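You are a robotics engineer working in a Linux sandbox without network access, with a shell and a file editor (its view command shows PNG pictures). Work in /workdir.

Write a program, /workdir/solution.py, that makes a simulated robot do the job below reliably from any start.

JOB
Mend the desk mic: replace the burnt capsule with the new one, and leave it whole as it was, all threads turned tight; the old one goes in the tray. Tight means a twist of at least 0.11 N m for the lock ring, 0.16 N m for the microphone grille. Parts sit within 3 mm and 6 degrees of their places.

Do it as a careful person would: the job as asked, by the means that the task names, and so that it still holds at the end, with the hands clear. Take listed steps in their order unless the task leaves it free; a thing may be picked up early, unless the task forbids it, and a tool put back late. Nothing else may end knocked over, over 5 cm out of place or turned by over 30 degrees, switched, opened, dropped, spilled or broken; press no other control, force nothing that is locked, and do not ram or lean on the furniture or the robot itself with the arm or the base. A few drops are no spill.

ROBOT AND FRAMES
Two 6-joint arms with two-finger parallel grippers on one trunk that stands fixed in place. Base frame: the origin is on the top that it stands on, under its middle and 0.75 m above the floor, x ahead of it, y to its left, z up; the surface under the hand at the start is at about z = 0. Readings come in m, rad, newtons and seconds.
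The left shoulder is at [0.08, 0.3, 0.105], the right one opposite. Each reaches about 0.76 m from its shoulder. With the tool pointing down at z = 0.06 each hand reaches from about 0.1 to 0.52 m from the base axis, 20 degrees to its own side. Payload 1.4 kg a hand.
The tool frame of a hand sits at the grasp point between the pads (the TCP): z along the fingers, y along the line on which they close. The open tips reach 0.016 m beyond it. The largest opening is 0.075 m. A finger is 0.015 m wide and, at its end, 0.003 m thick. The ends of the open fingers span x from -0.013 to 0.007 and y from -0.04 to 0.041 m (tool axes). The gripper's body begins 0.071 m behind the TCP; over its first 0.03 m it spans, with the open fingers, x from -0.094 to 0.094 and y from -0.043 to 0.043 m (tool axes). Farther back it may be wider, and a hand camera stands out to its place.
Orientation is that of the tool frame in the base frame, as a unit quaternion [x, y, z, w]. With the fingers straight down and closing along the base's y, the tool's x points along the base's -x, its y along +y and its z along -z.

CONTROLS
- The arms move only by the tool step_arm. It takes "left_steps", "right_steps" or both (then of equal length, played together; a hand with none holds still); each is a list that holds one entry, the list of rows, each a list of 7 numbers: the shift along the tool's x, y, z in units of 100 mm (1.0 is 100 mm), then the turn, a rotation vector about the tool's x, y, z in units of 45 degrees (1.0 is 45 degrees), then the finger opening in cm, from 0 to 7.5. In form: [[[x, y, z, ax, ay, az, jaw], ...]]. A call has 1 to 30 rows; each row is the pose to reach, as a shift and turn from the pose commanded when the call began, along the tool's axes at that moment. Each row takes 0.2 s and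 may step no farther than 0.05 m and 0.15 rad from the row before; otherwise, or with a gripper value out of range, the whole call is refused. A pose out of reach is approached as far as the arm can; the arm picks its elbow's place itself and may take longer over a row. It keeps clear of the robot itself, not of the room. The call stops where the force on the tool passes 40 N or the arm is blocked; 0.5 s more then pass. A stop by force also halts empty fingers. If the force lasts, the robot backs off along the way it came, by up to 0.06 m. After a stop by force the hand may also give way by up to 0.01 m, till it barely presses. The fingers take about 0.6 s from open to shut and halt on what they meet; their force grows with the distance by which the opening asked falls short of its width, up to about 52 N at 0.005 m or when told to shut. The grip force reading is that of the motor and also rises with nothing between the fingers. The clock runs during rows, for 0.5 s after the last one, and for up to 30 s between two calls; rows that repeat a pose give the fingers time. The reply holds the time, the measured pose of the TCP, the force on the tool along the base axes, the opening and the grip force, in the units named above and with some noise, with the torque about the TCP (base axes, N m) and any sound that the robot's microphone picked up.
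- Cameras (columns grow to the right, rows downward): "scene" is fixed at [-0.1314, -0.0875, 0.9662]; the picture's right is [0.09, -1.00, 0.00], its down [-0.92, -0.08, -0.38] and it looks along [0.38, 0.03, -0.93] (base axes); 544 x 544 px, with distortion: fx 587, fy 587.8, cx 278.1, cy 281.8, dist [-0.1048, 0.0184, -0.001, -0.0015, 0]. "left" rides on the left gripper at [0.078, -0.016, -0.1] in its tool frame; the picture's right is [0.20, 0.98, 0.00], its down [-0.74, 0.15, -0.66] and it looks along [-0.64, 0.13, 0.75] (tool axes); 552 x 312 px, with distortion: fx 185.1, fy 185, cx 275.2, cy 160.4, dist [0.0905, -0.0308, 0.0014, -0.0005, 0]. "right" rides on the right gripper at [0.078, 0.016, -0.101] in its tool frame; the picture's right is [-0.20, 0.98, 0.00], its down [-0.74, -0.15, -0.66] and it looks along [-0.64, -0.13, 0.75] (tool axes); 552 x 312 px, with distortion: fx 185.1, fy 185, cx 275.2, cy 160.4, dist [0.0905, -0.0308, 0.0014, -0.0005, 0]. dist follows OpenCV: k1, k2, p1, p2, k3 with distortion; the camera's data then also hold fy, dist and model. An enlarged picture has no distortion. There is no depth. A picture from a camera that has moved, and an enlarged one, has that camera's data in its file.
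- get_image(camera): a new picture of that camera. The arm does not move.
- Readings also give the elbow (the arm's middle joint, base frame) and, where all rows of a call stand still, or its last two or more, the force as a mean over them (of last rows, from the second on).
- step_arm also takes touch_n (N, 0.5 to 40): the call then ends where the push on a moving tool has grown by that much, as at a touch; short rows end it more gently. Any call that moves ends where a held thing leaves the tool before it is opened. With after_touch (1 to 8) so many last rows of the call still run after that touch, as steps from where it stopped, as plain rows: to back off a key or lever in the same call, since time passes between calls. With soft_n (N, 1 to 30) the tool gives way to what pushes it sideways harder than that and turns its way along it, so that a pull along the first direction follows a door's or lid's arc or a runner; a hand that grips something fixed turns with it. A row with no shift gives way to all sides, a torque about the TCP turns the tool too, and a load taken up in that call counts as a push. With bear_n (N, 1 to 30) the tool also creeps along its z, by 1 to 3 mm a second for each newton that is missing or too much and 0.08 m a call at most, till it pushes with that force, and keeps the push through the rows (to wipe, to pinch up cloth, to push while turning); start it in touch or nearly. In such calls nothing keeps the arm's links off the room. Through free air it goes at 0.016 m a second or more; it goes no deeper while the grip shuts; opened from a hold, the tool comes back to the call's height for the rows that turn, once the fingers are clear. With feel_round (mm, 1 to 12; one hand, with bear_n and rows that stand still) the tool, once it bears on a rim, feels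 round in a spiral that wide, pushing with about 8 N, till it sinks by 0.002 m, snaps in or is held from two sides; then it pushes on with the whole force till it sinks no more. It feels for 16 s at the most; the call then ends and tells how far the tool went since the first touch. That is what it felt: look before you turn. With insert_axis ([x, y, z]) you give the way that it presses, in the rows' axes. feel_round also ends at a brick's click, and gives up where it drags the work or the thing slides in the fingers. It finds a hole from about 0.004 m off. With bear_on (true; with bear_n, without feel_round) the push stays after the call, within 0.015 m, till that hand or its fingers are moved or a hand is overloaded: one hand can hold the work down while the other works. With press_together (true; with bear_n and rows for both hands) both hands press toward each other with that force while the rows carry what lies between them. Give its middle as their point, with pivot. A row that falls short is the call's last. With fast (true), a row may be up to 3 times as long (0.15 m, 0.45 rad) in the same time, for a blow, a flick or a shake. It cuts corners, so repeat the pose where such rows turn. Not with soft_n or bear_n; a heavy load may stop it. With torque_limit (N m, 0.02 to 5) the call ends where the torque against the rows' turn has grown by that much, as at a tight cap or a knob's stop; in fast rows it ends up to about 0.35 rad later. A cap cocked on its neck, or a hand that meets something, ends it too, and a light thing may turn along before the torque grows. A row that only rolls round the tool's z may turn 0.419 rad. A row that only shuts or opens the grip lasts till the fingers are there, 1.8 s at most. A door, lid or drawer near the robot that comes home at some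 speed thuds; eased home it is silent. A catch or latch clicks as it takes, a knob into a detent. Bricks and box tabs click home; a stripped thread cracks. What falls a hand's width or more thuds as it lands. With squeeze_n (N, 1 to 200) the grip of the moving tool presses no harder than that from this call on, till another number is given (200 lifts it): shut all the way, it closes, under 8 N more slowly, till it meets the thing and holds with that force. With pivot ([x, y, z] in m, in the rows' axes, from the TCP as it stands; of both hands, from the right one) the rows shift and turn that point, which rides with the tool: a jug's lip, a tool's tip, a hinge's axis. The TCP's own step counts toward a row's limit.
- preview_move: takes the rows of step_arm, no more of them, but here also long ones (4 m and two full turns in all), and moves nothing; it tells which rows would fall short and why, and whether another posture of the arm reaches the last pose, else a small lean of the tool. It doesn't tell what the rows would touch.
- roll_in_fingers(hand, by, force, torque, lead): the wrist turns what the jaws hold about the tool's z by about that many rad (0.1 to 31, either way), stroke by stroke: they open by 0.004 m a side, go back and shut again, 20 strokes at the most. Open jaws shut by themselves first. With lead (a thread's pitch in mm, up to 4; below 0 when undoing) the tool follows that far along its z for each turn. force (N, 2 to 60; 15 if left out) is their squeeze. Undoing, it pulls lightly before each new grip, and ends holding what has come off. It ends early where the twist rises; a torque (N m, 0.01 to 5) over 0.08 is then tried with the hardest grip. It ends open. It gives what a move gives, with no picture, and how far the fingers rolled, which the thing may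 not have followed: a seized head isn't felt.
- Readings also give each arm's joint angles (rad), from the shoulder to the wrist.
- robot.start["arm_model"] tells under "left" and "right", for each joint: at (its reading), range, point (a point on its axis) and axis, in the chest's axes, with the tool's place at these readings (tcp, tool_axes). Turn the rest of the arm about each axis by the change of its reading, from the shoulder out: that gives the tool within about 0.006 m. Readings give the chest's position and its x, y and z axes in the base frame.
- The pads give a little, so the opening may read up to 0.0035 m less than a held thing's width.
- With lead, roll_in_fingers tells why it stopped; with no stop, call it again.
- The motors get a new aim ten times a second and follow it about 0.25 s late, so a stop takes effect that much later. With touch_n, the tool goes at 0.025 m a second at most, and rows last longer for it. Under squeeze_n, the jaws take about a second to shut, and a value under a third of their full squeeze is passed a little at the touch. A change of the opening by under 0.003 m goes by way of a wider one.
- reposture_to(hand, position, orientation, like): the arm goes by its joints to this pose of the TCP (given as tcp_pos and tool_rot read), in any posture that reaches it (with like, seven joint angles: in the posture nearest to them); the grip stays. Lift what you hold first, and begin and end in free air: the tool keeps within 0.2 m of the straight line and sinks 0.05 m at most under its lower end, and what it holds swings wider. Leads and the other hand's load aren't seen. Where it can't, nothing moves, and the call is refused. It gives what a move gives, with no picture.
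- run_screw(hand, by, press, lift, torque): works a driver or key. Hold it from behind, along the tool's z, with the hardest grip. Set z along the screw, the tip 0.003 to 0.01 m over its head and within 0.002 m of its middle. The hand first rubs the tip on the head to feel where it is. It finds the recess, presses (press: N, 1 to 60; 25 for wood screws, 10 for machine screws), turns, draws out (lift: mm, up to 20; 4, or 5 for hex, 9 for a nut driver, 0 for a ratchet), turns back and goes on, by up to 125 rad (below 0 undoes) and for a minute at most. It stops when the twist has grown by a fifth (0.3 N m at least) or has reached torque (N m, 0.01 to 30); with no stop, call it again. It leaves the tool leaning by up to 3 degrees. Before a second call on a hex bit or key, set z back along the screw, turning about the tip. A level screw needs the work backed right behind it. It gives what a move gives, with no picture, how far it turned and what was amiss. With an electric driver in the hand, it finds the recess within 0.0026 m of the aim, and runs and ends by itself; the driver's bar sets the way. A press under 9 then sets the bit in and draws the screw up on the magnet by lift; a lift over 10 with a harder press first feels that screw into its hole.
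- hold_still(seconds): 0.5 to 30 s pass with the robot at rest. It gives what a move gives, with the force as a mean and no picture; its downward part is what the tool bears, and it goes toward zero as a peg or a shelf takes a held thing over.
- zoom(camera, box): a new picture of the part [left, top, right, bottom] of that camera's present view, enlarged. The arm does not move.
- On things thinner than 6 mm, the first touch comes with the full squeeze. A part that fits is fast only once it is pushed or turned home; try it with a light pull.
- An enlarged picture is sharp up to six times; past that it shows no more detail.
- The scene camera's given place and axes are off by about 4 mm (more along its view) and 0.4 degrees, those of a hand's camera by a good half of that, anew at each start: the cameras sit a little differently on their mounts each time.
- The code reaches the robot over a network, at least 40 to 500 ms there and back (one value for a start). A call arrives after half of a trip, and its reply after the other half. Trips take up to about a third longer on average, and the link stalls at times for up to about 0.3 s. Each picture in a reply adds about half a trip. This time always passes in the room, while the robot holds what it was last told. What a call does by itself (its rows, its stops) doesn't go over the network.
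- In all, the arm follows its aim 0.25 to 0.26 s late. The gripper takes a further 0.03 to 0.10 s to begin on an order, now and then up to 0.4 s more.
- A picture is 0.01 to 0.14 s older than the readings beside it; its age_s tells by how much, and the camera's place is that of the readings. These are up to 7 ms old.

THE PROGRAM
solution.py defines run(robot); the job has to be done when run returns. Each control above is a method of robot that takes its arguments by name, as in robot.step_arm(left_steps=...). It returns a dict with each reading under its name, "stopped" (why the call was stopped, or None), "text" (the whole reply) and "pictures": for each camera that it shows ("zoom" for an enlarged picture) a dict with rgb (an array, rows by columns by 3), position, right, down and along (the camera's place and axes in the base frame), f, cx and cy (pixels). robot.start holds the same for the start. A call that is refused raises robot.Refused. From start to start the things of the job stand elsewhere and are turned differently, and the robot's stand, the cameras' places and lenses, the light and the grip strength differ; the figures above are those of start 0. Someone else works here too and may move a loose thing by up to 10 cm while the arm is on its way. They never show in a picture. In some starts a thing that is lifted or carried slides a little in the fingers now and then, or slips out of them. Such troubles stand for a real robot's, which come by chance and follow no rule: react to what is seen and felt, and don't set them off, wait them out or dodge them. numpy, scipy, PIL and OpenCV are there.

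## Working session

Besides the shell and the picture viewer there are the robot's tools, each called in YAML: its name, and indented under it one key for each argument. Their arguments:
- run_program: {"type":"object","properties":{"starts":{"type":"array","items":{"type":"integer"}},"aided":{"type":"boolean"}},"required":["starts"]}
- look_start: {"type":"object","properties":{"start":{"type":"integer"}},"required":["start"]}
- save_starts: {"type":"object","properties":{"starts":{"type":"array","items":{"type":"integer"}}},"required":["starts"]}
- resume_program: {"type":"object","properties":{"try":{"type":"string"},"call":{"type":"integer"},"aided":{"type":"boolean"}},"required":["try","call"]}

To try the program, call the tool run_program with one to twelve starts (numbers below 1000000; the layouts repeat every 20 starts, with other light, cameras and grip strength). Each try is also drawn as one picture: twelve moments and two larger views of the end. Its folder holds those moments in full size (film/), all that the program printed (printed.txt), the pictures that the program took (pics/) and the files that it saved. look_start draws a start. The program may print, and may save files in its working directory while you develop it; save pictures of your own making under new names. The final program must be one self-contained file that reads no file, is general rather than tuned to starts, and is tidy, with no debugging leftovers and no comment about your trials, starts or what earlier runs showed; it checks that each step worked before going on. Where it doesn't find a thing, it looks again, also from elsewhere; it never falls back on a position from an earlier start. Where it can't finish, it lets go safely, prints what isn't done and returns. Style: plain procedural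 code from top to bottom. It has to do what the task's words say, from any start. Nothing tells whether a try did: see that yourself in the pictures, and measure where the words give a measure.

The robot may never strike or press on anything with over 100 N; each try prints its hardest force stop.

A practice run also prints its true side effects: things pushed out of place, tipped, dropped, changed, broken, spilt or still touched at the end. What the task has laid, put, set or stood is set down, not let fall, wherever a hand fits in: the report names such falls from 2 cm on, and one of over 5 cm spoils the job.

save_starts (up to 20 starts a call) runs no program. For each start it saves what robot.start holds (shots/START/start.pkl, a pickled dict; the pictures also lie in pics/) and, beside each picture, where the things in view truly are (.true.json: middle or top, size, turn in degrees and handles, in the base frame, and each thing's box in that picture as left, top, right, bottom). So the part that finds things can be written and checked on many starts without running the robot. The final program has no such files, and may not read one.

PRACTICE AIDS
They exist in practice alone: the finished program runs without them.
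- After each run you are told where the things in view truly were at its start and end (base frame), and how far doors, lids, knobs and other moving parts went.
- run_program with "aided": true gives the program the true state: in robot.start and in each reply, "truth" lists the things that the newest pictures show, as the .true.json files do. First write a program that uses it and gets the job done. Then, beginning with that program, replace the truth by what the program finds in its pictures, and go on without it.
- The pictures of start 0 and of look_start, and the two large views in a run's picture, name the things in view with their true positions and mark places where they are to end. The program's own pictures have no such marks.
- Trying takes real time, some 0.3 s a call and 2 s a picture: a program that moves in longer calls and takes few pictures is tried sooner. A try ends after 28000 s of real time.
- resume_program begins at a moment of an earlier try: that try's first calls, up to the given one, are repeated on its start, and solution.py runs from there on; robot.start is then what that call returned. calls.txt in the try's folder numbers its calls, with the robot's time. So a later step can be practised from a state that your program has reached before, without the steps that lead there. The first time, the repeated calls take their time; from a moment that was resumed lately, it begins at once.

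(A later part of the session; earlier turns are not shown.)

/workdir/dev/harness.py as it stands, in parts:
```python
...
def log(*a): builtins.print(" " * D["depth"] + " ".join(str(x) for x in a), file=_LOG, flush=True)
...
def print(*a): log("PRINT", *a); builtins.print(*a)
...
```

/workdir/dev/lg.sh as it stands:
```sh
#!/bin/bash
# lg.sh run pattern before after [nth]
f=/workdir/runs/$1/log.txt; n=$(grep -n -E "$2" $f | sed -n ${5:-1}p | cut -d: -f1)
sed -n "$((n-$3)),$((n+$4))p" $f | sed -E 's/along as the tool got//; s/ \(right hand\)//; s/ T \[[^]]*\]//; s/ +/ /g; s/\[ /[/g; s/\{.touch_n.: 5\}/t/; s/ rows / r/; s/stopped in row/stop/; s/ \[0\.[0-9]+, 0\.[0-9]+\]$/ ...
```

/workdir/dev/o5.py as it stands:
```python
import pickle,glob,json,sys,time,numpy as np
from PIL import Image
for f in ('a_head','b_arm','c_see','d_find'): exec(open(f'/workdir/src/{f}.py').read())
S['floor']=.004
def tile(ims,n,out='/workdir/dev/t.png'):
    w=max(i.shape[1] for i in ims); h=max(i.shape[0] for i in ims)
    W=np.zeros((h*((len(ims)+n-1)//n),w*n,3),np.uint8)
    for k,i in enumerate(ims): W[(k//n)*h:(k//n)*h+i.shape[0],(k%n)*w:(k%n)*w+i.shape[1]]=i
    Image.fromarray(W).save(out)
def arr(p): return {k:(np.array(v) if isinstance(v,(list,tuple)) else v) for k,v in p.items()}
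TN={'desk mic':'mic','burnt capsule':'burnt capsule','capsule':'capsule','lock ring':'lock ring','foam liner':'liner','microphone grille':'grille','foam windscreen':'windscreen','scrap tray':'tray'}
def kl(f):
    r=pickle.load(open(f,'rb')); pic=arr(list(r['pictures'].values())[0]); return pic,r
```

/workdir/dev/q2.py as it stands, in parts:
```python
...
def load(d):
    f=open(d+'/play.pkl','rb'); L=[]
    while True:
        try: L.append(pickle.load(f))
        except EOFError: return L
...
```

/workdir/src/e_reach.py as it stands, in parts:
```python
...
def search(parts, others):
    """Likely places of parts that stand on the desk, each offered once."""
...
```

```bash
cd /workdir && W=170 dev/lg.sh 022_start38 ">> put_on \(wind" 0 95 | grep -v -E "T (grille|ring|liner|burnt|tray|capsule)"
```

```text
>> put_on (windscreen)
 #510 854.2 r6 [226.4 -97.7 183.4] yaw 50 F [-0.8, -1.0, 0.0] w 57.1 34 
 T wind (225, -96, 188) -91.0 3
 fit#511 ['mic', 'capsu', 'lock ', 'liner', 'grill'] share 0.93 [230.7 -93.1 5.7] axis [-0.2 -0.1]
 fit#512 ['winds'] share 0.79 [227. -96.8 163.3] axis [-5.9 -6.8]
 fit#512 ['mic', 'capsu', 'lock ', 'liner', 'grill'] share 0.90 [230.8 -93.2 5.4] axis [-0.2 -0.1]
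 << see_held (0.06798, [-3.2 -3.3 -0. ]) [0. 0.2 20.1] [5.9 0.1]
 >> line_up (windscreen, 50.48, [-0. -0. 0.])
 #513 857.0 r3 [229.8 -92.8 170.7] yaw 51 F [-1.1, -2.8, -1.3] w 57.1 34 
 T wind (230, -90, 175) -91.0 1
 fit#514 ['winds'] share 0.81 [229.7 -92.9 150.6] axis [-3.6 -4. ]
 fit#514 ['mic', 'capsu', 'lock ', 'liner', 'grill'] share 0.91 [229.3 -94.3 5.9] axis [-0.2 0.1]
 << see_held (0.05468, [0.9 1.2 0. ]) [0.1 0.1 20.1] [5.9 0.1]
 #515 859.3 r4 [230.2 -91.5 166.6] yaw 51 F [0.3, 0.2, 0.5] w 57.1 34 
 T wind (230, -89, 171) -90.0 2
 fit#516 ['winds'] share 0.85 [229.8 -91.9 146.4] axis [-3.3 -3.4]
 fit#516 ['mic', 'capsu', 'lock ', 'liner', 'grill'] share 0.92 [229.2 -93.8 5.9] axis [-0.2 -0. ]
 << see_held (0.05049, [1.1 1.9 0. ]) [0.1 0.1 20.2] [5.9 0.2]
 #517 861.6 r4 [229.2 -93.5 161.8] yaw 51 F [0.3, 0.3, 0.4] w 57.1 33 
 T wind (229, -91, 166) -90.0 3
 fit#518 ['winds'] share 0.85 [228.7 -94.2 141.6] axis [-2.6 -2.6]
 fit#518 ['mic', 'capsu', 'lock ', 'liner', 'grill'] share 0.92 [229.7 -94.1 5.9] axis [-0.2 0. ]
 << see_held (0.04571, [-0.5 -0.1 -0. ]) [0.1 0. 20.3] [5.9 0.2]
 #519 863.9 r14 {'touch_n': 5.0} [228.5 -94.4 161.4] yaw 51 F [-1.1, -1.6, -0.3] w 57.1 34 stop 3: TOUCH 
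 T wind (228, -92, 166) -90.0 3
 #520 865.2 r14 {'touch_n': 6.5} [228.3 -95. 162.6] yaw 51 F [-0.7, -1.5, -0.1] w 57.1 33 stop 3: TOUCH 
 T wind (228, -92, 166) -90.0 3
 fit#521 ['winds'] share 0.85 [227.5 -95.9 142.3] axis [-2.1 -1.8]
 fit#521 ['mic', 'capsu', 'lock ', 'liner', 'grill'] share 0.92 [229.8 -94.5 6.3] axis [-0.2 0.1]
 << see_held (0.04597, [-1.8 -1.7 -0. ]) [0.1 0. 20.3] [5.9 0.2]
 >> line_up (windscreen, 50.48, [-1. -1.2 0. ])
 #522 867.3 r3 [231.3 -92.9 167. ] yaw 51 F [1.8, 1.5, 0.4] w 57.1 34 
 T wind (230, -90, 171) -90.0 2
 fit#523 ['winds'] share 0.86 [230.8 -93.4 146.8] axis [-2.7 -3.1]
 fit#523 ['mic', 'capsu', 'lock ', 'liner', 'grill'] share 0.94 [230.7 -94.3 6.5] axis [-0.3 -0.1]
 << see_held (0.05023, [0.7 1.2 0. ]) [0.1 -0. 20.3] [5.9 0.3]
 #524 869.5 r4 [228.6 -94.4 167. ] yaw 51 F [1.7, 1.1, 0.9] w 57.1 34 
 T wind (228, -92, 171) -90.0 1
 fit#525 ['winds'] share 0.83 [228.1 -94.8 146.8] axis [-2.8 -3.5]
 fit#525 ['mic', 'capsu', 'lock ', 'liner', 'grill'] share 0.92 [230.6 -93.7 6. ] axis [-0.2 -0.1]
 << see_held (0.05079, [-1.9 -0.8 -0. ]) [0.1 -0. 20.2] [5.9 0.3]
 #526 871.8 r4 [228.7 -94.8 164.4] yaw 50 F [-0.6, -0.8, 0.9] w 57.1 33 
 T wind (228, -92, 169) -90.0 2
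 fit#527 ['winds'] share 0.85 [228.2 -95.4 144.2] axis [-2.8 -3.1]
 fit#527 ['mic', 'capsu', 'lock ', 'liner', 'grill'] share 0.92 [230.5 -94.9 5.7] axis [-0.2 0.1]
 << see_held (0.04855, [-1.7 -0.7 -0. ]) [0.1 -0. 20.2] [5.9 0.3]
 #528 873.9 r15 {'touch_n': 5.0} [228.5 -95.8 161.8] yaw 50 F [-1.5, 0.0, -0.4] w 57.1 33 stop 3: TOUCH 
 T wind (228, -92, 166) -90.0 2
 #529 875.4 r14 {'touch_n': 5.5} [227.5 -95.4 161.9] yaw 50 F [-2.3, -2.4, -3.1] w 57.1 34 stop 3: TOUCH 
 #530 876.9 r14 {'touch_n': 7.0} [228.4 -94.8 161.1] yaw 50 F [-0.1, 0.7, 0.5] w 57.1 33 stop 4: TOUCH 
 T wind (228, -92, 165) -90.0 2
 fit#531 ['winds'] share 0.91 [227.6 -95.6 140.6] axis [-1.9 -2.1]
 fit#531 ['mic', 'capsu', 'lock ', 'liner', 'grill'] share 0.91 [229.8 -94.6 6.1] axis [-0.2 0.1]
 << see_held (0.0445, [-1.8 -1.2 -0. ]) [-0. -0. 20.5] [6. 0.4]
 >> line_up (windscreen, 50.48, [1. 1.2 -0. ])
 #532 879.0 r3 [231.2 -91.5 167.9] yaw 50 F [-0.3, 0.2, -0.6] w 57.1 33 
 T wind (231, -89, 172) -90.0 1
 fit#533 ['winds'] share 0.87 [231.1 -91.7 147.5] axis [-3.6 -4. ]
 fit#533 ['mic', 'capsu', 'lock ', 'liner', 'grill'] share 0.91 [229.7 -94.7 6.4] axis [-0.3 0. ]
 << see_held (0.05113, [1.9 2.9 0. ]) [-0. -0.1 20.4] [6.1 0.5]
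 #534 881.4 r4 [229.9 -93.4 169.1] yaw 51 F [0.5, 1.4, 1.3] w 57.1 34 
 T wind (229, -91, 173) -90.0 1
 fit#535 ['winds'] share 0.88 [229.8 -93.5 148.7] axis [-3.7 -4.1]
 fit#535 ['mic', 'capsu', 'lock ', 'liner', 'grill'] share 0.94 [229.8 -94.9 6.2] axis [-0.2 0.1]
 << see_held (0.05247, [0.7 1.2 0. ]) [-0.1 -0.1 20.4] [6.1 0.5]
 #536 883.7 r4 [229.9 -93.3 163.9] yaw 50 F [0.0, 0.0, -0.2] w 57.1 34 
 T wind (229, -91, 168) -90.0 1
 fit#537 ['winds'] share 0.90 [229.5 -93.9 143.5] axis [-2.9 -3. ]
 fit#537 ['mic', 'capsu', 'lock ', 'liner', 'grill'] share 0.93 [229.8 -95.1 5.9] axis [-0.2 0.1]
 << see_held (0.0476, [0.1 0.9 -0. ]) [0. -0.1 20.4] [6.1 0.6]
 #538 887.7 r14 {'touch_n': 5.0} [230.3 -93.1 127.9] yaw 51 F [-1.4, -2.4, -1.3] w 57.1 34 stop 12: TOUCH 
 T wind (230, -90, 132) -90.0 2
 #539 889.0 r5 {'touch_n': 5.5} [230.3 -92.5 127.7] yaw 51 F [0.5, -0.1, -0.2] w 57.1 34 stop 3: TOUCH 
 T wind (230, -90, 132) -90.0 2
 #540 890.4 r5 {'touch_n': 7.0} [229.9 -93. 126.9] yaw 51 F [-1.4, 0.1, -0.6] w 57.1 33 stop 3: TOUCH 
 T wind (230, -90, 131) -90.0 2
 fit#541 ['winds'] share 0.91 [228.7 -94.5 106.4] axis [-0.8 -0.4]
 fit#541 ['mic', 'capsu', 'lock ', 'liner', 'grill'] share 0.88 [228.9 -95.1 6.7] axis [0.1 0.2]
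 << see_held (0.009645, [-0.4 0.3 -0. ]) [0.1 -0.1 20.6] [5.7 0.6]
 !! put_on Trouble the windscreen does not go on
PRINT Trying again, since the windscreen does not go on
>> recover (windscreen)
 #542 892.6 r4 [230.8 -93.4 144. ] yaw 51 F [-0.7, -1.1, -1.1] w 57.1 33 
 T wind (230, -90, 148) -89.0 2
 #543 894.3 r5 [230.3 -95.7 185.1] yaw 51 F [-0.7, 0.2, -0.8] w 57.1 34 
 T wind (228, -93, 189) -89.0 6
 #544 895.5 r3 [229.2 -96.2 184.1] yaw 51 F [1.3, 1.7, 0.5] w 57.1 33 
 T wind (227, -94, 188) -89.0 7
 fit#545 ['winds'] share 0.92 [230. -95.3 163.5] axis [-6. -6.7]
 << see_in_fingers [-0.2 -0.1 20.6] [6. 0.6]
== checkpoint 10 545 zero [0.7 1.2 -0.4] mount [78.5 15.3 -99.8] far 0.338 floor 0.0056
>>>> refit windscreen
>> put_on (windscreen)
 #546 897.3 r4 [226.8 -95.8 182.1] yaw 50 F [0.5, 0.9, 1.0] w 57.1 34 
 T wind (225, -94, 187) -90.0 6
 T wind (225, -94, 186) -90.0 6
```

```bash
cd /workdir && W=150 dev/lg.sh 022_start38 ">> pick_up \(wind" 0 24 | grep -v -E "T (grille|ring|liner|burnt|tray|capsule)"; for s in 21 22; do echo; W=150 dev/lg.sh 022_start$s ">> put_on \(wind" 3 70 | grep -v -E "T (grille|ring|liner|burnt|tray|capsule|mic)|'mic'" | cut -c1-120| head -42; done
```

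```text
>> pick_up (windscreen)
 #498 832.6 r1 [229.8 -93.6 171.9] yaw -49 F [0.7, 0.3, -1.2] w 74.6 0 
 #499 835.5 r11 [247.8 -208.7 172.1] yaw 26 F [0.6, 0.6, 1.1] w 74.6 0 
 fit#500 ['winds'] share 1.00 [248.9 -211.6 4.1] axis [-0.2 0.3]
 #501 838.4 r9 [249.2 -209.4 85.6] yaw 26 F [-0.3, 0.3, 0.9] w 74.6 0 
 #502 839.9 r4 [248.6 -210.8 82. ] yaw 26 F [-0.4, 0.0, 0.8] w 74.6 0 
 fit#503 ['winds'] share 1.00 [249.4 -210.1 4.7] axis [-0.4 0.4]
 #504 843.7 r14 {'touch_n': 5.0} [247.8 -209.6 28.7] yaw 26 F [0.0, -0.1, 1.9] w 74.6 0 
 #505 845.1 r4 [249.3 -210. 27.9] yaw 26 F [-0.9, -0.7, -0.7] w 74.6 0 
 #506 846.6 r1 {'squeeze_n': 35} [250.3 -209.8 28.2] yaw 26 F [-1.1, -1.0, 0.7] w 57.1 34 
 T wind (251, -208, 34) -115.0 0
 #507 850.3 r15 [250.7 -211.7 184.4] yaw 26 F [0.8, -0.2, -1.8] w 57.1 34 
 T wind (250, -209, 190) -115.0 3
 #508 851.8 r4 [248.3 -211.1 187.1] yaw 25 F [-1.0, -1.1, -1.2] w 57.1 34 
 T wind (248, -208, 192) -116.0 3
 fit#509 ['winds'] share 0.67 [248.5 -211.3 165.7] axis [-3.9 -1.1]
 fit#509 ['winds'] share 0.77 [249.3 -210.7 166.6] axis [-8.6 -3.3]
 << see_in_fingers [0.1 0.1 20.6] [5.9 -0. ]
>> put_on (windscreen)
 #510 854.2 r6 [226.4 -97.7 183.4] yaw 50 F [-0.8, -1.0, 0.0] w 57.1 34 
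 T wind (225, -96, 188) -91.0 3
 fit#511 ['mic', 'capsu', 'lock ', 'liner', 'grill'] share 0.93 [230.7 -93.1 5.7] axis [-0.2 -0.1]
 fit#512 ['winds'] share 0.79 [227. -96.8 163.3] axis [-5.9 -6.8]
 fit#512 ['mic', 'capsu', 'lock ', 'liner', 'grill'] share 0.90 [230.8 -93.2 5.4] axis [-0.2 -0.1]
 << see_held (0.06798, [-3.2 -3.3 -0. ]) [0. 0.2 20.1] [5.9 0.1]

 T wind (255, -251, 190) -142.0 4
 fit#444 ['winds'] share 0.93 [253.4 -252.7 163.7] axis [-4.6 -0.1]
 << see_in_fingers [0.5 -0.1 22.9] [0.6 -0. ]
>> put_on (windscreen)
 #445 812.0 r9 [224.2 -90. 186.9] yaw 52 F [-0.2, -0.9, -1.9] w 57.2 30 
 T wind (227, -90, 189) -90.0 3
 fit#447 ['winds'] share 0.89 [225.1 -89.2 164.2] axis [-3. -3.7]
 << see_held (0.06788, [-0.4 -1.3 -0. ]) [0.2 -0.1 22.7] [1.2 -0. ]
 >> line_up (windscreen, 52.11, [-0. -0. 0.])
 #448 815.2 r3 [225.9 -87.3 174.5] yaw 52 F [-0.2, -1.6, -0.1] w 57.2 30 
 T wind (229, -88, 176) -89.0 0
 fit#449 ['winds'] share 0.95 [226. -87.2 151.8] axis [-1.4 -2. ]
 << see_held (0.05483, [1.2 -0. 0. ]) [0.2 -0.1 22.7] [1.5 0. ]
 #450 817.6 r4 [225.4 -87.1 170.8] yaw 52 F [0.0, 0.6, -0.4] w 57.2 30 
 T wind (228, -87, 173) -89.0 1
 fit#451 ['winds'] share 0.96 [225.2 -87.3 148. ] axis [-0.8 -1.2]
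 << see_held (0.05087, [0.5 0.7 0. ]) [0.2 -0.1 22.8] [1.6 0. ]
 #452 820.1 r4 [223.8 -88.1 165.2] yaw 52 F [-0.4, -0.7, 1.9] w 57.2 30 
 T wind (227, -87, 168) -89.0 2
 fit#453 ['winds'] share 0.94 [223.3 -88.9 142.4] axis [0. 0.]
 << see_held (0.04567, [-0.7 0. -0. ]) [0.2 -0.1 22.8] [1.7 0. ]
 #454 822.3 r14 {'touch_n': 5.0} [223.7 -88.9 163.1] yaw 52 F [-0.7, -0.5, -1.1] w 57.2 30 stop 3: TOUCH 
 T wind (227, -88, 165) -89.0 2
 #455 823.5 r13 {'touch_n': 5.5} [224.1 -88.6 163.2] yaw 52 F [0.2, 1.0, 0.6] w 57.2 31 stop 2: TOUCH 
 T wind (227, -88, 165) -89.0 1
 #456 824.8 r13 {'touch_n': 7.0} [224.3 -88.8 162.9] yaw 52 F [0.4, 1.6, 2.2] w 57.2 31 stop 3: TOUCH 
 T wind (226, -88, 165) -89.0 1
 fit#457 ['winds'] share 0.95 [224.1 -89.3 140.2] axis [-0.6 -0.7]
 << see_held (0.04347, [-1.7 -1. -0. ]) [0.2 -0.1 22.7] [1.8 0.1]
 >> line_up (windscreen, 52.11, [-0.9 -1.2 0. ])
 #458 827.1 r3 [224.6 -88.8 170.6] yaw 52 F [0.3, 0.2, -0.4] w 57.2 30 
 T wind (227, -88, 172) -89.0 0
 fit#459 ['winds'] share 0.97 [224.6 -88.9 147.8] axis [-1.3 -1.5]
 << see_held (0.0506, [-0.9 -0.3 -0. ]) [0.2 -0.1 22.7] [1.9 0.1]
 #460 829.5 r4 [223.8 -89.4 170.7] yaw 52 F [-0.5, -1.1, -2.1] w 57.2 30 
 T wind (226, -88, 173) -89.0 0
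 fit#461 ['winds'] share 0.97 [223.7 -89.6 148. ] axis [-1.1 -1.3]
 << see_held (0.05107, [-1.3 -0.8 0. ]) [0.1 -0.1 22.7] [1.9 0.1]
 #462 831.9 r4 [223.9 -89.2 168.1] yaw 52 F [-0.2, -0.3, 0.3] w 57.2 31 
 T wind (227, -88, 170) -89.0 1
 fit#463 ['winds'] share 0.95 [223.7 -89.6 145.4] axis [-0.7 -0.8]
 << see_held (0.04849, [-1.3 -0.9 0. ]) [0.1 -0.1 22.7] [1.9 0.1]

 fit#465 ['winds'] share 0.68 [249.4 -258. 160.4] axis [-10.3 -1.5]
 fit#465 ['winds'] share 0.59 [248.6 -258.8 159.7] axis [-4.5 -0.2]
 << see_in_fingers [-2.5 0.2 21.8] [5.6 0. ]
>> put_on (windscreen)
 #466 850.6 r6 [232. -140. 181.7] yaw 43 F [-1.5, -1.5, -1.8] w 56.3 33 
 T wind (225, -140, 189) -88.0 2
 fit#468 ['winds'] share 0.77 [233.9 -138.1 161.1] axis [-6.2 -5.8]
 << see_held (0.06893, [-1.2 -1. -0. ]) [-1.7 0. 20.7] [5.8 0.1]
 >> line_up (windscreen, 43.03, [-0. -0. 0.])
 #469 854.0 r3 [234.9 -138.1 168.6] yaw 44 F [0.4, -0.3, 1.7] w 56.3 33 
 T wind (228, -138, 176) -87.0 1
 T wind (228, -138, 176) -87.0 1
 fit#470 ['winds'] share 0.76 [236.1 -137. 148. ] axis [-4.3 -4.1]
 << see_held (0.05543, [0.3 0.2 0. ]) [-1.6 -0.1 20.6] [6. 0.1]
 #471 856.6 r4 [235.4 -137.3 162.5] yaw 43 F [-0.8, 0.3, 0.6] w 56.3 33 
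 T wind (229, -137, 169) -87.0 2
 fit#472 ['winds'] share 0.77 [236.1 -136.8 142.2] axis [-3.4 -3.1]
 << see_held (0.04932, [0.7 1. 0. ]) [-1.5 -0.1 20.3] [6.3 0.2]
 #473 859.2 r4 [235.2 -137.1 160.6] yaw 43 F [-0.2, -0.7, 0.9] w 56.3 34 
 T wind (228, -137, 168) -87.0 3
 T wind (228, -137, 167) -87.0 3
 fit#474 ['winds'] share 0.78 [235.9 -136.6 140.2] axis [-3.3 -2.8]
 << see_held (0.04728, [0.4 1. 0. ]) [-1.6 -0.1 20.4] [6.5 0.2]
 #475 862.6 r14 {'touch_n': 5.0} [234.8 -138. 139.5] yaw 43 F [-1.1, -0.6, -0.6] w 56.3 33 stop 8: TOUCH 
 T wind (229, -137, 146) -87.0 4
 #476 864.0 r9 {'touch_n': 5.5} [235.1 -137.5 139. ] yaw 43 F [0.0, 0.2, 0.5] w 56.3 33 stop 2: TOUCH 
 T wind (229, -137, 146) -87.0 4
 #477 865.6 r9 {'touch_n': 7.0} [234.6 -137.2 138.9] yaw 43 F [-3.1, -2.4, -1.9] w 56.3 33 stop 4: TOUCH 
 T wind (229, -136, 146) -87.0 4
 fit#478 ['winds'] share 0.68 [235. -136.5 117.2] axis [-1.5 -1.3]
 fit#478 ['winds'] share 0.79 [234.5 -137.6 117.2] axis [1.8 1.7]
 << see_held (0.02378, [0.3 0.3 -0. ]) [-1.2 -0.3 21.6] [1.7 0.1]
 >> line_up (windscreen, 43.03, [-1.1 -1. 0. ])
 #479 868.6 r5 [233.9 -138.4 166.6] yaw 43 F [-0.3, -0.8, -2.3] w 56.3 33 
 T wind (228, -138, 173) -87.0 1
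 fit#480 ['winds'] share 0.79 [234.7 -138. 145. ] axis [-0.8 -0.9]
 << see_held (0.05187, [0.4 0.5 -0. ]) [-1.4 -0.3 21.5] [2.3 0. ]
 #481 871.2 r4 [232.4 -139.1 166.7] yaw 43 F [1.8, 0.7, 0.7] w 56.3 33 
 T wind (226, -139, 173) -87.0 1
 fit#482 ['winds'] share 0.78 [233.4 -138.5 145.3] axis [-1.2 -1.4]
 << see_held (0.05209, [-1.4 -1.3 -0. ]) [-1.4 -0.3 21.4] [2.6 -0. ]
 #483 873.8 r4 [232.7 -138.8 161.6] yaw 43 F [0.4, -0.5, 1.1] w 56.3 33 
```

```bash
cd /workdir && cat dev/ov.py; python3 dev/ov.py 022_start38 509 518
```

```text
"""ov.py rundir n1 n2 ... : overlays of the fits made on the pictures of these calls"""
exec(open('/workdir/dev/o5.py').read())
def picfile(d,n):
    calls=[int(l.split()[0]) for l in open(d+'/calls.txt') if l.split()[-1] in ('zoom','get_image')]
    files=sorted((f for f in glob.glob(d+'/pics/*.png') if not f.split('/')[-1].startswith('000_')),key=lambda f:int(f.split('/')[-1].split('_')[0]))
    calls=calls[len(calls)-len(files):]
    return files[calls.index(n)]
def fits(d,n):
    out=[]
    for f in sorted(glob.glob(f'{d}/fit*_{n:04d}.pkl')):
        r=pickle.load(open(f,'rb')); r['picture']['rgb']=np.array(Image.open(picfile(d,n)).convert('RGB')); out.append(r)
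    return out
def draw(pic,groups,k=1):
    im=cv2.resize(pic['rgb'],None,fx=k,fy=k,interpolation=cv2.INTER_CUBIC)
    for (parts,others),c in zip(groups,[(0,255,0),(0,255,255),(255,0,255),(255,255,255)]*3):
        P,T=edge_points(pic,parts,others,.002)
        for u in project(pic,P): cv2.circle(im,tuple(int(v) for v in np.round(((u+.5)*k-.5)*16).clip(-1e6,1e6)),12,c,-1,cv2.LINE_AA,4)
    return im
if __name__=='__main__':
    ims=[]
    for a in sys.argv[1:]:
        if not a.isdigit(): d=glob.glob('/workdir/runs/'+a)[0]; continue
        F=fits(d,int(a))
        if F: im=draw(F[0]['picture'],[(r['out'],r['others']) for r in F])
        else: im=np.array(Image.open(picfile(d,int(a))).convert('RGB'))
        cv2.putText(im,os.path.basename(d)+' #'+a+' '+' '.join('%.2f'%r['share'] for r in F),(3,12),0,.4,(255,255,0)) if (os:=__import__('os')) else 0; ims.append(im)
    tile(ims,min(3,len(ims)))
```

View /workdir/dev/t.png

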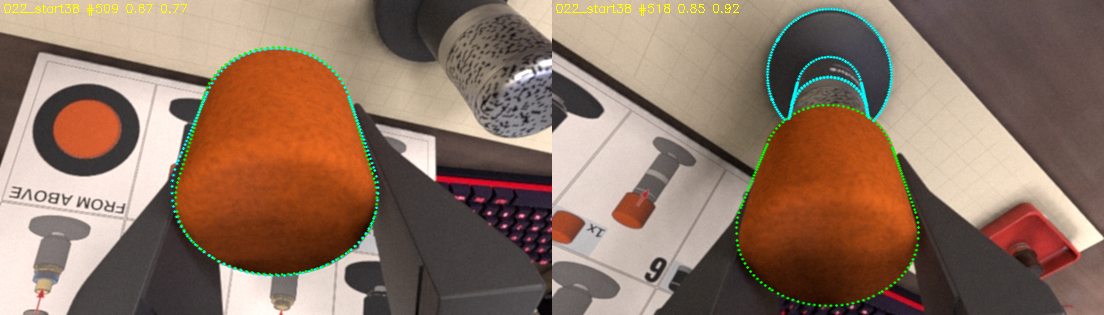

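```bash
cd /workdir && cat > dev/tp.py <<'EOF'
# in-finger fits with alternatives: shares, world tilts, true tilt
import glob,pickle,sys,numpy as np,collections
TN={'burnt capsule':'burnt capsule','capsule':'capsule','lock ring':'lock ring','liner':'foam liner','grille':'microphone grille','windscreen':'foam windscreen'}
stat=collections.defaultdict(list)
for run in sys.argv[1:]:
  for d in sorted(glob.glob('/workdir/runs/%s_start*'%run)):
    by=collections.defaultdict(list)
    for f in sorted(glob.glob(d+'/fit*.pkl')):
        r=pickle.load(open(f,'rb'))
        if r['held'] and len(r['parts'])==1 and r['parts'][0]['name']==r['held']['name'] and not np.allclose(r['frame'],np.eye(3)): by[r['n']].append(r)
    for n,F in by.items():
        name=F[0]['parts'][0]['name']; stat[name].append(F[0]['share'])
        if len(F)>1:
            win=0
            for i in (1,2):
                if i<len(F) and F[i]['share']-.08>=F[win]['share']: win=i
            if win:
                t=F[0]['truth'].get(TN[name]); R=F[0]['frame']
                print(d.split('/')[-1],n,name,'win',win,'|'.join(' %.2f tilt %.0f dz %.0f '%(r['share'],np.degrees(np.arccos(r['out'][0]['axis'][2])),1e3*(r['out'][0]['foot']-F[0]['out'][0]['foot'])@R[:,2]) for r in F),'true',t and t[2])
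for k,v in stat.items(): print(k,len(v),np.percentile(v,[0,1,5,25,50]).round(2))
EOF
python3 dev/tp.py 020 021 022
```

```text
020_start16 465 windscreen win 1  0.70 tilt 1 dz 0 | 0.96 tilt 6 dz -1  true 4
021_start20 26 windscreen win 1  0.71 tilt 1 dz 0 | 0.84 tilt 6 dz -1  true 1
021_start20 384 liner win 1  0.61 tilt 2 dz 0 | 0.71 tilt 5 dz 0 | 0.61 tilt 2 dz 0  true 2
021_start20 391 liner win 1  0.74 tilt 0 dz 0 | 0.93 tilt 6 dz -0  true 6
021_start20 490 windscreen win 1  0.67 tilt 3 dz 0 | 0.77 tilt 8 dz -1  true 2
021_start20 498 windscreen win 1  0.65 tilt 2 dz 0 | 0.79 tilt 6 dz -1  true 2
021_start20 509 windscreen win 1  0.49 tilt 4 dz 0 | 0.78 tilt 10 dz -2  true 10
021_start22 28 windscreen win 1  0.66 tilt 1 dz 0 | 0.83 tilt 6 dz -1  true 1
021_start22 383 lock ring win 1  0.63 tilt 1 dz 0 | 0.75 tilt 4 dz -1 | 0.63 tilt 1 dz 0  true 0
021_start25 252 capsule win 2  0.59 tilt 1 dz 0 | 0.57 tilt 6 dz -0 | 0.70 tilt 0 dz 3  true 1
021_start28 122 liner win 1  0.65 tilt 0 dz 0 | 0.73 tilt 5 dz -1 | 0.65 tilt 0 dz 0  true 1
021_start29 311 lock ring win 1  0.67 tilt 0 dz 0 | 0.78 tilt 5 dz -1  true 0
021_start29 385 liner win 1  0.53 tilt 1 dz 0 | 0.71 tilt 6 dz -1 | 0.52 tilt 1 dz 0  true 1
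021_start29 388 liner win 1  0.62 tilt 6 dz 0 | 0.83 tilt 0 dz 0  true 1
021_start31 471 windscreen win 1  0.49 tilt 0 dz 0 | 0.68 tilt 12 dz -3 | 0.49 tilt 0 dz 0  true 15
021_start31 480 windscreen win 1  0.55 tilt 10 dz 0 | 0.97 tilt 17 dz -1  true 17
021_start31 531 windscreen win 1  0.68 tilt 0 dz 0 | 0.83 tilt 6 dz -1  true 7
022_start21 100 grille win 2  0.50 tilt 8 dz 0 | 0.55 tilt 4 dz 4 | 0.75 tilt 8 dz 17  true 12
022_start22 25 windscreen win 1  0.69 tilt 1 dz 0 | 0.78 tilt 6 dz -1  true 1
022_start22 296 lock ring win 1  0.64 tilt 0 dz 0 | 0.77 tilt 5 dz -1  true 0
022_start22 362 liner win 1  0.69 tilt 0 dz 0 | 0.80 tilt 5 dz -1  true 1
022_start22 465 windscreen win 1  0.59 tilt 5 dz 0 | 0.68 tilt 10 dz -1 | 0.59 tilt 5 dz 0  true 5
022_start22 478 windscreen win 1  0.68 tilt 2 dz 0 | 0.79 tilt 2 dz 0  true 4
022_start29 297 lock ring win 1  0.67 tilt 0 dz 0 | 0.76 tilt 5 dz -1  true 0
022_start29 368 liner win 1  0.72 tilt 1 dz 0 | 0.88 tilt 5 dz 0  true 0
022_start33 352 liner win 1  0.60 tilt 0 dz 0 | 0.70 tilt 6 dz -1 | 0.61 tilt 0 dz 0  true 3
022_start33 394 grille win 1  0.73 tilt 1 dz 0 | 0.89 tilt 12 dz 0  true 1
022_start33 396 grille win 1  0.59 tilt 2 dz 0 | 0.89 tilt 10 dz -8  true 9
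022_start34 369 liner win 1  0.62 tilt 1 dz 0 | 0.84 tilt 6 dz 0  true 4
022_start36 357 liner win 1  0.73 tilt 0 dz 0 | 0.84 tilt 6 dz -1  true 5
022_start38 290 lock ring win 1  0.66 tilt 1 dz 0 | 0.75 tilt 6 dz 0 | 0.66 tilt 1 dz 0  true 0
022_start38 294 lock ring win 1  0.73 tilt 5 dz 0 | 0.83 tilt 0 dz -1  true 0
022_start38 509 windscreen win 1  0.67 tilt 4 dz 0 | 0.77 tilt 9 dz -1  true 3
windscreen 319 [0.49 0.6  0.7  0.79 0.88]
grille 276 [0.39 0.63 0.72 0.79 0.84]
liner 257 [0.49 0.56 0.65 0.77 0.84]
lock ring 494 [0.6  0.67 0.75 0.84 0.88]
burnt capsule 65 [0.66 0.67 0.74 0.78 0.81]
capsule 273 [0.57 0.59 0.64 0.7  0.73]
```

```bash
cd /workdir && for s in 36 34; do W=130 dev/lg.sh 022_start$s ">> pick_up \(liner" 0 42 | grep -v -E "T (grille|ring|wind|burnt|tray|capsule|mic)|'mic'"; echo; done
```

```text
>> pick_up (liner)
 #346 609.5 r1 [226. -89.8 150.7] yaw -45 F [-1.2, -0.9, -1.0] w 58.9 0 
 #347 612.7 r12 [238.7 -348. 149.1] yaw -15 F [-1.5, 0.7, -0.9] w 58.9 0 
 fit#348 ['liner'] share 0.85 [240.1 -349.7 8. ] axis [0. 0.]
 #349 615.7 r9 [241.5 -350.2 61.4] yaw -15 F [-1.1, 0.6, 1.2] w 58.9 0 
 fit#350 ['liner'] share 0.66 [241.2 -348.3 6.9] axis [-0. 0.]
 #351 618.6 r9 {'touch_n': 5.0} [240.9 -347.8 28. ] yaw -15 F [0.8, -0.9, 1.1] w 58.9 0 
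 #352 620.1 r4 [241.1 -349.1 26.9] yaw -15 F [-0.3, 0.0, 0.0] w 58.9 0 
 #353 621.7 r4 [241. -348.4 27.5] yaw -15 F [0.3, 0.1, -1.1] w 58.9 0 
 #354 624.2 r1 {'squeeze_n': 25} [243.5 -348.7 29.7] yaw -15 F [0.5, -0.5, 0.0] w 34.9 22 
 T liner (250, -343, 21) -152.0 5
 #355 627.6 r13 [243.7 -348.9 159.6] yaw -15 F [-2.2, 1.0, -1.0] w 34.9 22 
 T liner (250, -343, 150) -152.0 5
 #356 629.1 r4 [244. -348.5 160.9] yaw -14 F [-0.6, 0.9, -1.3] w 34.9 21 
 T liner (250, -343, 152) -152.0 5
 fit#357 ['liner'] share 0.73 [244.3 -348.9 138.5] axis [0.1 -0.1]
 fit#357 ['liner'] share 0.84 [244.6 -349.2 139.2] axis [-5.5 1.3]
 << see_in_fingers [-0.6 -0.5 21.6] [5.2 -0. ]
>> put_on (liner)
 #358 632.7 r12 [225.7 -93.2 162.2] yaw 51 F [-0.5, -1.7, -1.2] w 34.9 21 
 T liner (229, -88, 152) -87.0 4
 T liner (229, -88, 152) -87.0 3
 fit#360 ['liner'] share 0.91 [225.7 -93.2 141.6] axis [-3.4 -4.6]
 << see_held (0.03892, [-1.4 -1.3 0. ]) [0.1 -0.1 20.6] [5.3 -0. ]
 >> line_up (liner, 51.18, [-0. -0. 0.])
 #361 635.6 r3 [227.9 -90.8 148.7] yaw 51 F [-1.4, -0.8, -1.7] w 34.7 22 
 T liner (231, -85, 138) -86.0 6
 fit#362 ['liner'] share 0.83 [226.8 -92.6 128.3] axis [-0. 0.3]
 << see_held (0.02525, [0.3 0.2 -0. ]) [0.2 -0.1 20.5] [5.3 -0. ]
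 #363 637.8 r4 [226.9 -91.7 145.7] yaw 51 F [0.9, 1.9, 1.7] w 34.7 21 
 T liner (229, -87, 135) -86.0 7
 T liner (229, -87, 135) -87.0 7
 fit#364 ['liner'] share 0.83 [225.6 -93.6 125.3] axis [0.3 0.7]
 << see_held (0.02248, [-1.7 -1.3 0. ]) [0.2 -0.1 20.5] [5.3 -0. ]
 #365 640.0 r4 [228.8 -91.7 142.9] yaw 51 F [-0.8, 0.4, 0.2] w 34.7 21 
 T liner (230, -86, 132) -86.0 7
 fit#366 ['liner'] share 0.86 [227.4 -93.6 122.5] axis [0.1 0.6]
 << see_held (0.01965, [-0.9 -0.8 0. ]) [0.3 -0. 20.5] [5.3 -0. ]

>> pick_up (liner)
 #359 681.5 r1 [223. -87.3 153.2] yaw -54 F [-0.6, -0.6, 0.6] w 59.0 0 
 #360 685.0 r13 [192.6 -364.3 149.4] yaw -86 F [-0.6, 1.0, -1.1] w 59.0 0 
 fit#361 ['liner'] share 0.62 [190.8 -364.6 10.9] axis [0. -0.]
 #362 688.3 r9 [190.5 -363.9 63.2] yaw -86 F [1.0, 0.4, 0.6] w 59.0 0 
 fit#363 ['liner'] share 0.63 [193.2 -365.2 5.5] axis [0.1 0.1]
 #364 691.8 r10 {'touch_n': 5.0} [193.7 -366.1 25.8] yaw -86 F [-2.3, -0.3, 0.6] w 59.0 0 
 #365 693.5 r4 [193.8 -364.6 27. ] yaw -86 F [-0.8, 0.9, -1.1] w 59.0 0 
 #366 695.8 r1 {'squeeze_n': 25} [194.5 -365.6 27.4] yaw -85 F [0.5, -0.3, 0.5] w 34.5 24 
 T liner (204, -362, 20) 132.0 4
 #367 699.2 r13 [194.6 -365.7 159.6] yaw -85 F [1.1, 0.6, -2.1] w 34.5 24 
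 T liner (203, -364, 152) 132.0 4
 #368 700.9 r4 [194.3 -365. 162.1] yaw -85 F [-1.0, -0.5, -0.7] w 34.5 23 
 T liner (203, -364, 155) 132.0 4
 fit#369 ['liner'] share 0.62 [194.1 -362. 143.2] axis [-0.6 0.6]
 fit#369 ['liner'] share 0.84 [194.3 -363.7 142.8] axis [-1. 6.2]
 << see_in_fingers [1.7 -0. 19.2] [5.3 0. ]
>> put_on (liner)
 #370 706.5 r20 [223.2 -91.8 159.7] yaw 51 F [-0.5, -1.4, -1.7] w 34.3 24 
 T liner (228, -91, 149) -91.0 2
 T liner (228, -91, 149) -91.0 2
 fit#372 ['liner'] share 0.90 [222.2 -93.2 140.5] axis [-3.4 -4.3]
 << see_held (0.03676, [-1.3 -3.3 0. ]) [1.7 -0. 19.2] [5.3 0. ]
 >> line_up (liner, 52.1, [-0. -0. 0.])
 #373 709.9 r3 [225.8 -87.5 147.8] yaw 52 F [-0.8, -1.6, -0.4] w 34.3 23 
 T liner (232, -87, 137) -90.0 4
 fit#374 ['liner'] share 0.92 [223.6 -90.3 128.7] axis [0.1 0.1]
 << see_held (0.02411, [1.5 0. -0. ]) [1.7 -0. 19.3] [5.3 0. ]
 #375 712.5 r4 [224.3 -87.6 144.4] yaw 52 F [0.2, -0.5, 1.0] w 34.3 23 
 T liner (230, -88, 133) -90.0 5
 fit#376 ['liner'] share 0.88 [222. -90.7 125.4] axis [0.3 0.7]
 << see_held (0.02069, [-0.6 -1.5 0. ]) [1.7 0. 19.3] [5.3 0. ]
 #377 715.1 r4 [225.3 -86.8 142.8] yaw 52 F [2.0, 1.2, 1.1] w 34.3 23 
 T liner (230, -87, 132) -90.0 5
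 T liner (230, -87, 132) -90.0 5
 fit#378 ['liner'] share 0.91 [223.1 -89.8 123.8] axis [0.1 0.6]
 << see_held (0.01903, [-0.2 -0.3 0. ]) [1.8 -0. 19.2] [5.3 -0. ]
 #379 718.2 r7 {'touch_n': 5.0} [223.4 -88. 127.6] yaw 52 F [-0.4, -1.2, -0.6] w 34.3 22 stop 7: TOUCH 
```

```bash
cd /workdir && cat > dev/mv.py <<'EOF'
# where the mic moved or tilted
import re,sys,glob,numpy as np
for d in sorted(glob.glob('/workdir/runs/%s_start*'%sys.argv[1]),key=lambda s:int(s.split('start')[1])):
    last=None; out=[]; ctx=''; step=''; n=0
    for l in open(d+'/log.txt'):
        if m:=re.search(r'>>>> (\w+) (\w+)',l): step=m[1][:3]+'-'+m[2][:4]
        elif m:=re.search(r'>> (\w+)',l): ctx=m[1]
        if m:=re.match(r'\s*#(\d+)',l): n=m[1]
        if m:=re.search(r'T mic \((\d+), (-?\d+), (\d+)\) (\S+) (\S+)',l):
            v=np.array([float(m[i]) for i in (1,2,4)]); t=0 if m[5]=='None' else float(m[5])
            if last is not None and (np.linalg.norm(v[:2]-last[:2])>float(sys.argv[2]) or abs(v[2]-last[2])>4 or t>=3): out.append('#%s %s/%s %.0fmm %.0f° t%.0f;'%(n,step,ctx,np.linalg.norm(v[:2]-last[:2]),v[2]-last[2],t))
            last=v
    print(d.split('/')[-1][4:],*out)
EOF
python3 dev/mv.py 022 2.5
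```

```text
start15
start21
start22
start25
start29
start32
start33
start34
start35 #444 ref-gril/screw_home 3mm -3° t0;
start36
start37
start38
```

```bash
cd /workdir && grep -E "T mic|>>>>|>> unscrew|>> screw_home" runs/022_start32/log.txt | sed -E 's/ +/ /g; s/T mic //; s/, 51\)//' | tr '\n' ' ' | cut -c1-1800
```

```text
>>>> size_up mic  (231, -85 -90.0 0 [0.006, 0.096] >>>> remove windscreen >>>> remove grille  >> unscrew (grille, -57.29)  (231, -86 -89.0 0 [0.006, 0.096]  (230, -86 -88.0 0 [0.006, 0.096]  (229, -87 -86.0 0 [0.006, 0.096]  (228, -89 -82.0 0 [0.006, 0.096] >>>> remove liner >>>> remove lock ring  >> unscrew (lock ring, -57.28)  (228, -90 -81.0 0 [0.006, 0.096]  (228, -90 -80.0 0 [0.006, 0.096]  (228, -91 -80.0 0 [0.006, 0.096] >>>> discard burnt capsule >>>> refit capsule >>>> refit lock ring  (228, -90 -80.0 0 [0.006, 0.096]  (228, -91 -80.0 0 [0.006, 0.096] >> screw_home (lock ring)  (228, -90 -80.0 0 [0.006, 0.096]  (228, -91 -80.0 0 [0.006, 0.096]  (228, -91 -81.0 0 [0.006, 0.096]  (227, -91 -81.0 0 [0.006, 0.096]  (228, -91 -81.0 0 [0.006, 0.096]  (227, -91 -81.0 0 [0.006, 0.096] >>>> refit liner >>>> refit grille >> screw_home (grille)  (227, -92 -82.0 1 [0.006, 0.097]  (228, -91 -82.0 0 [0.006, 0.096]  (227, -92 -82.0 1 [0.006, 0.097]  (227, -92 -82.0 0 [0.006, 0.096]  (227, -92 -83.0 0 [0.006, 0.096]  (227, -93 -84.0 0 [0.006, 0.096]  (228, -94 -86.0 0 [0.006, 0.096]  (229, -95 -87.0 0 [0.006, 0.096]  (229, -95 -88.0 0 [0.006, 0.096] >>>> refit windscreen >>>> refit windscreen 
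```

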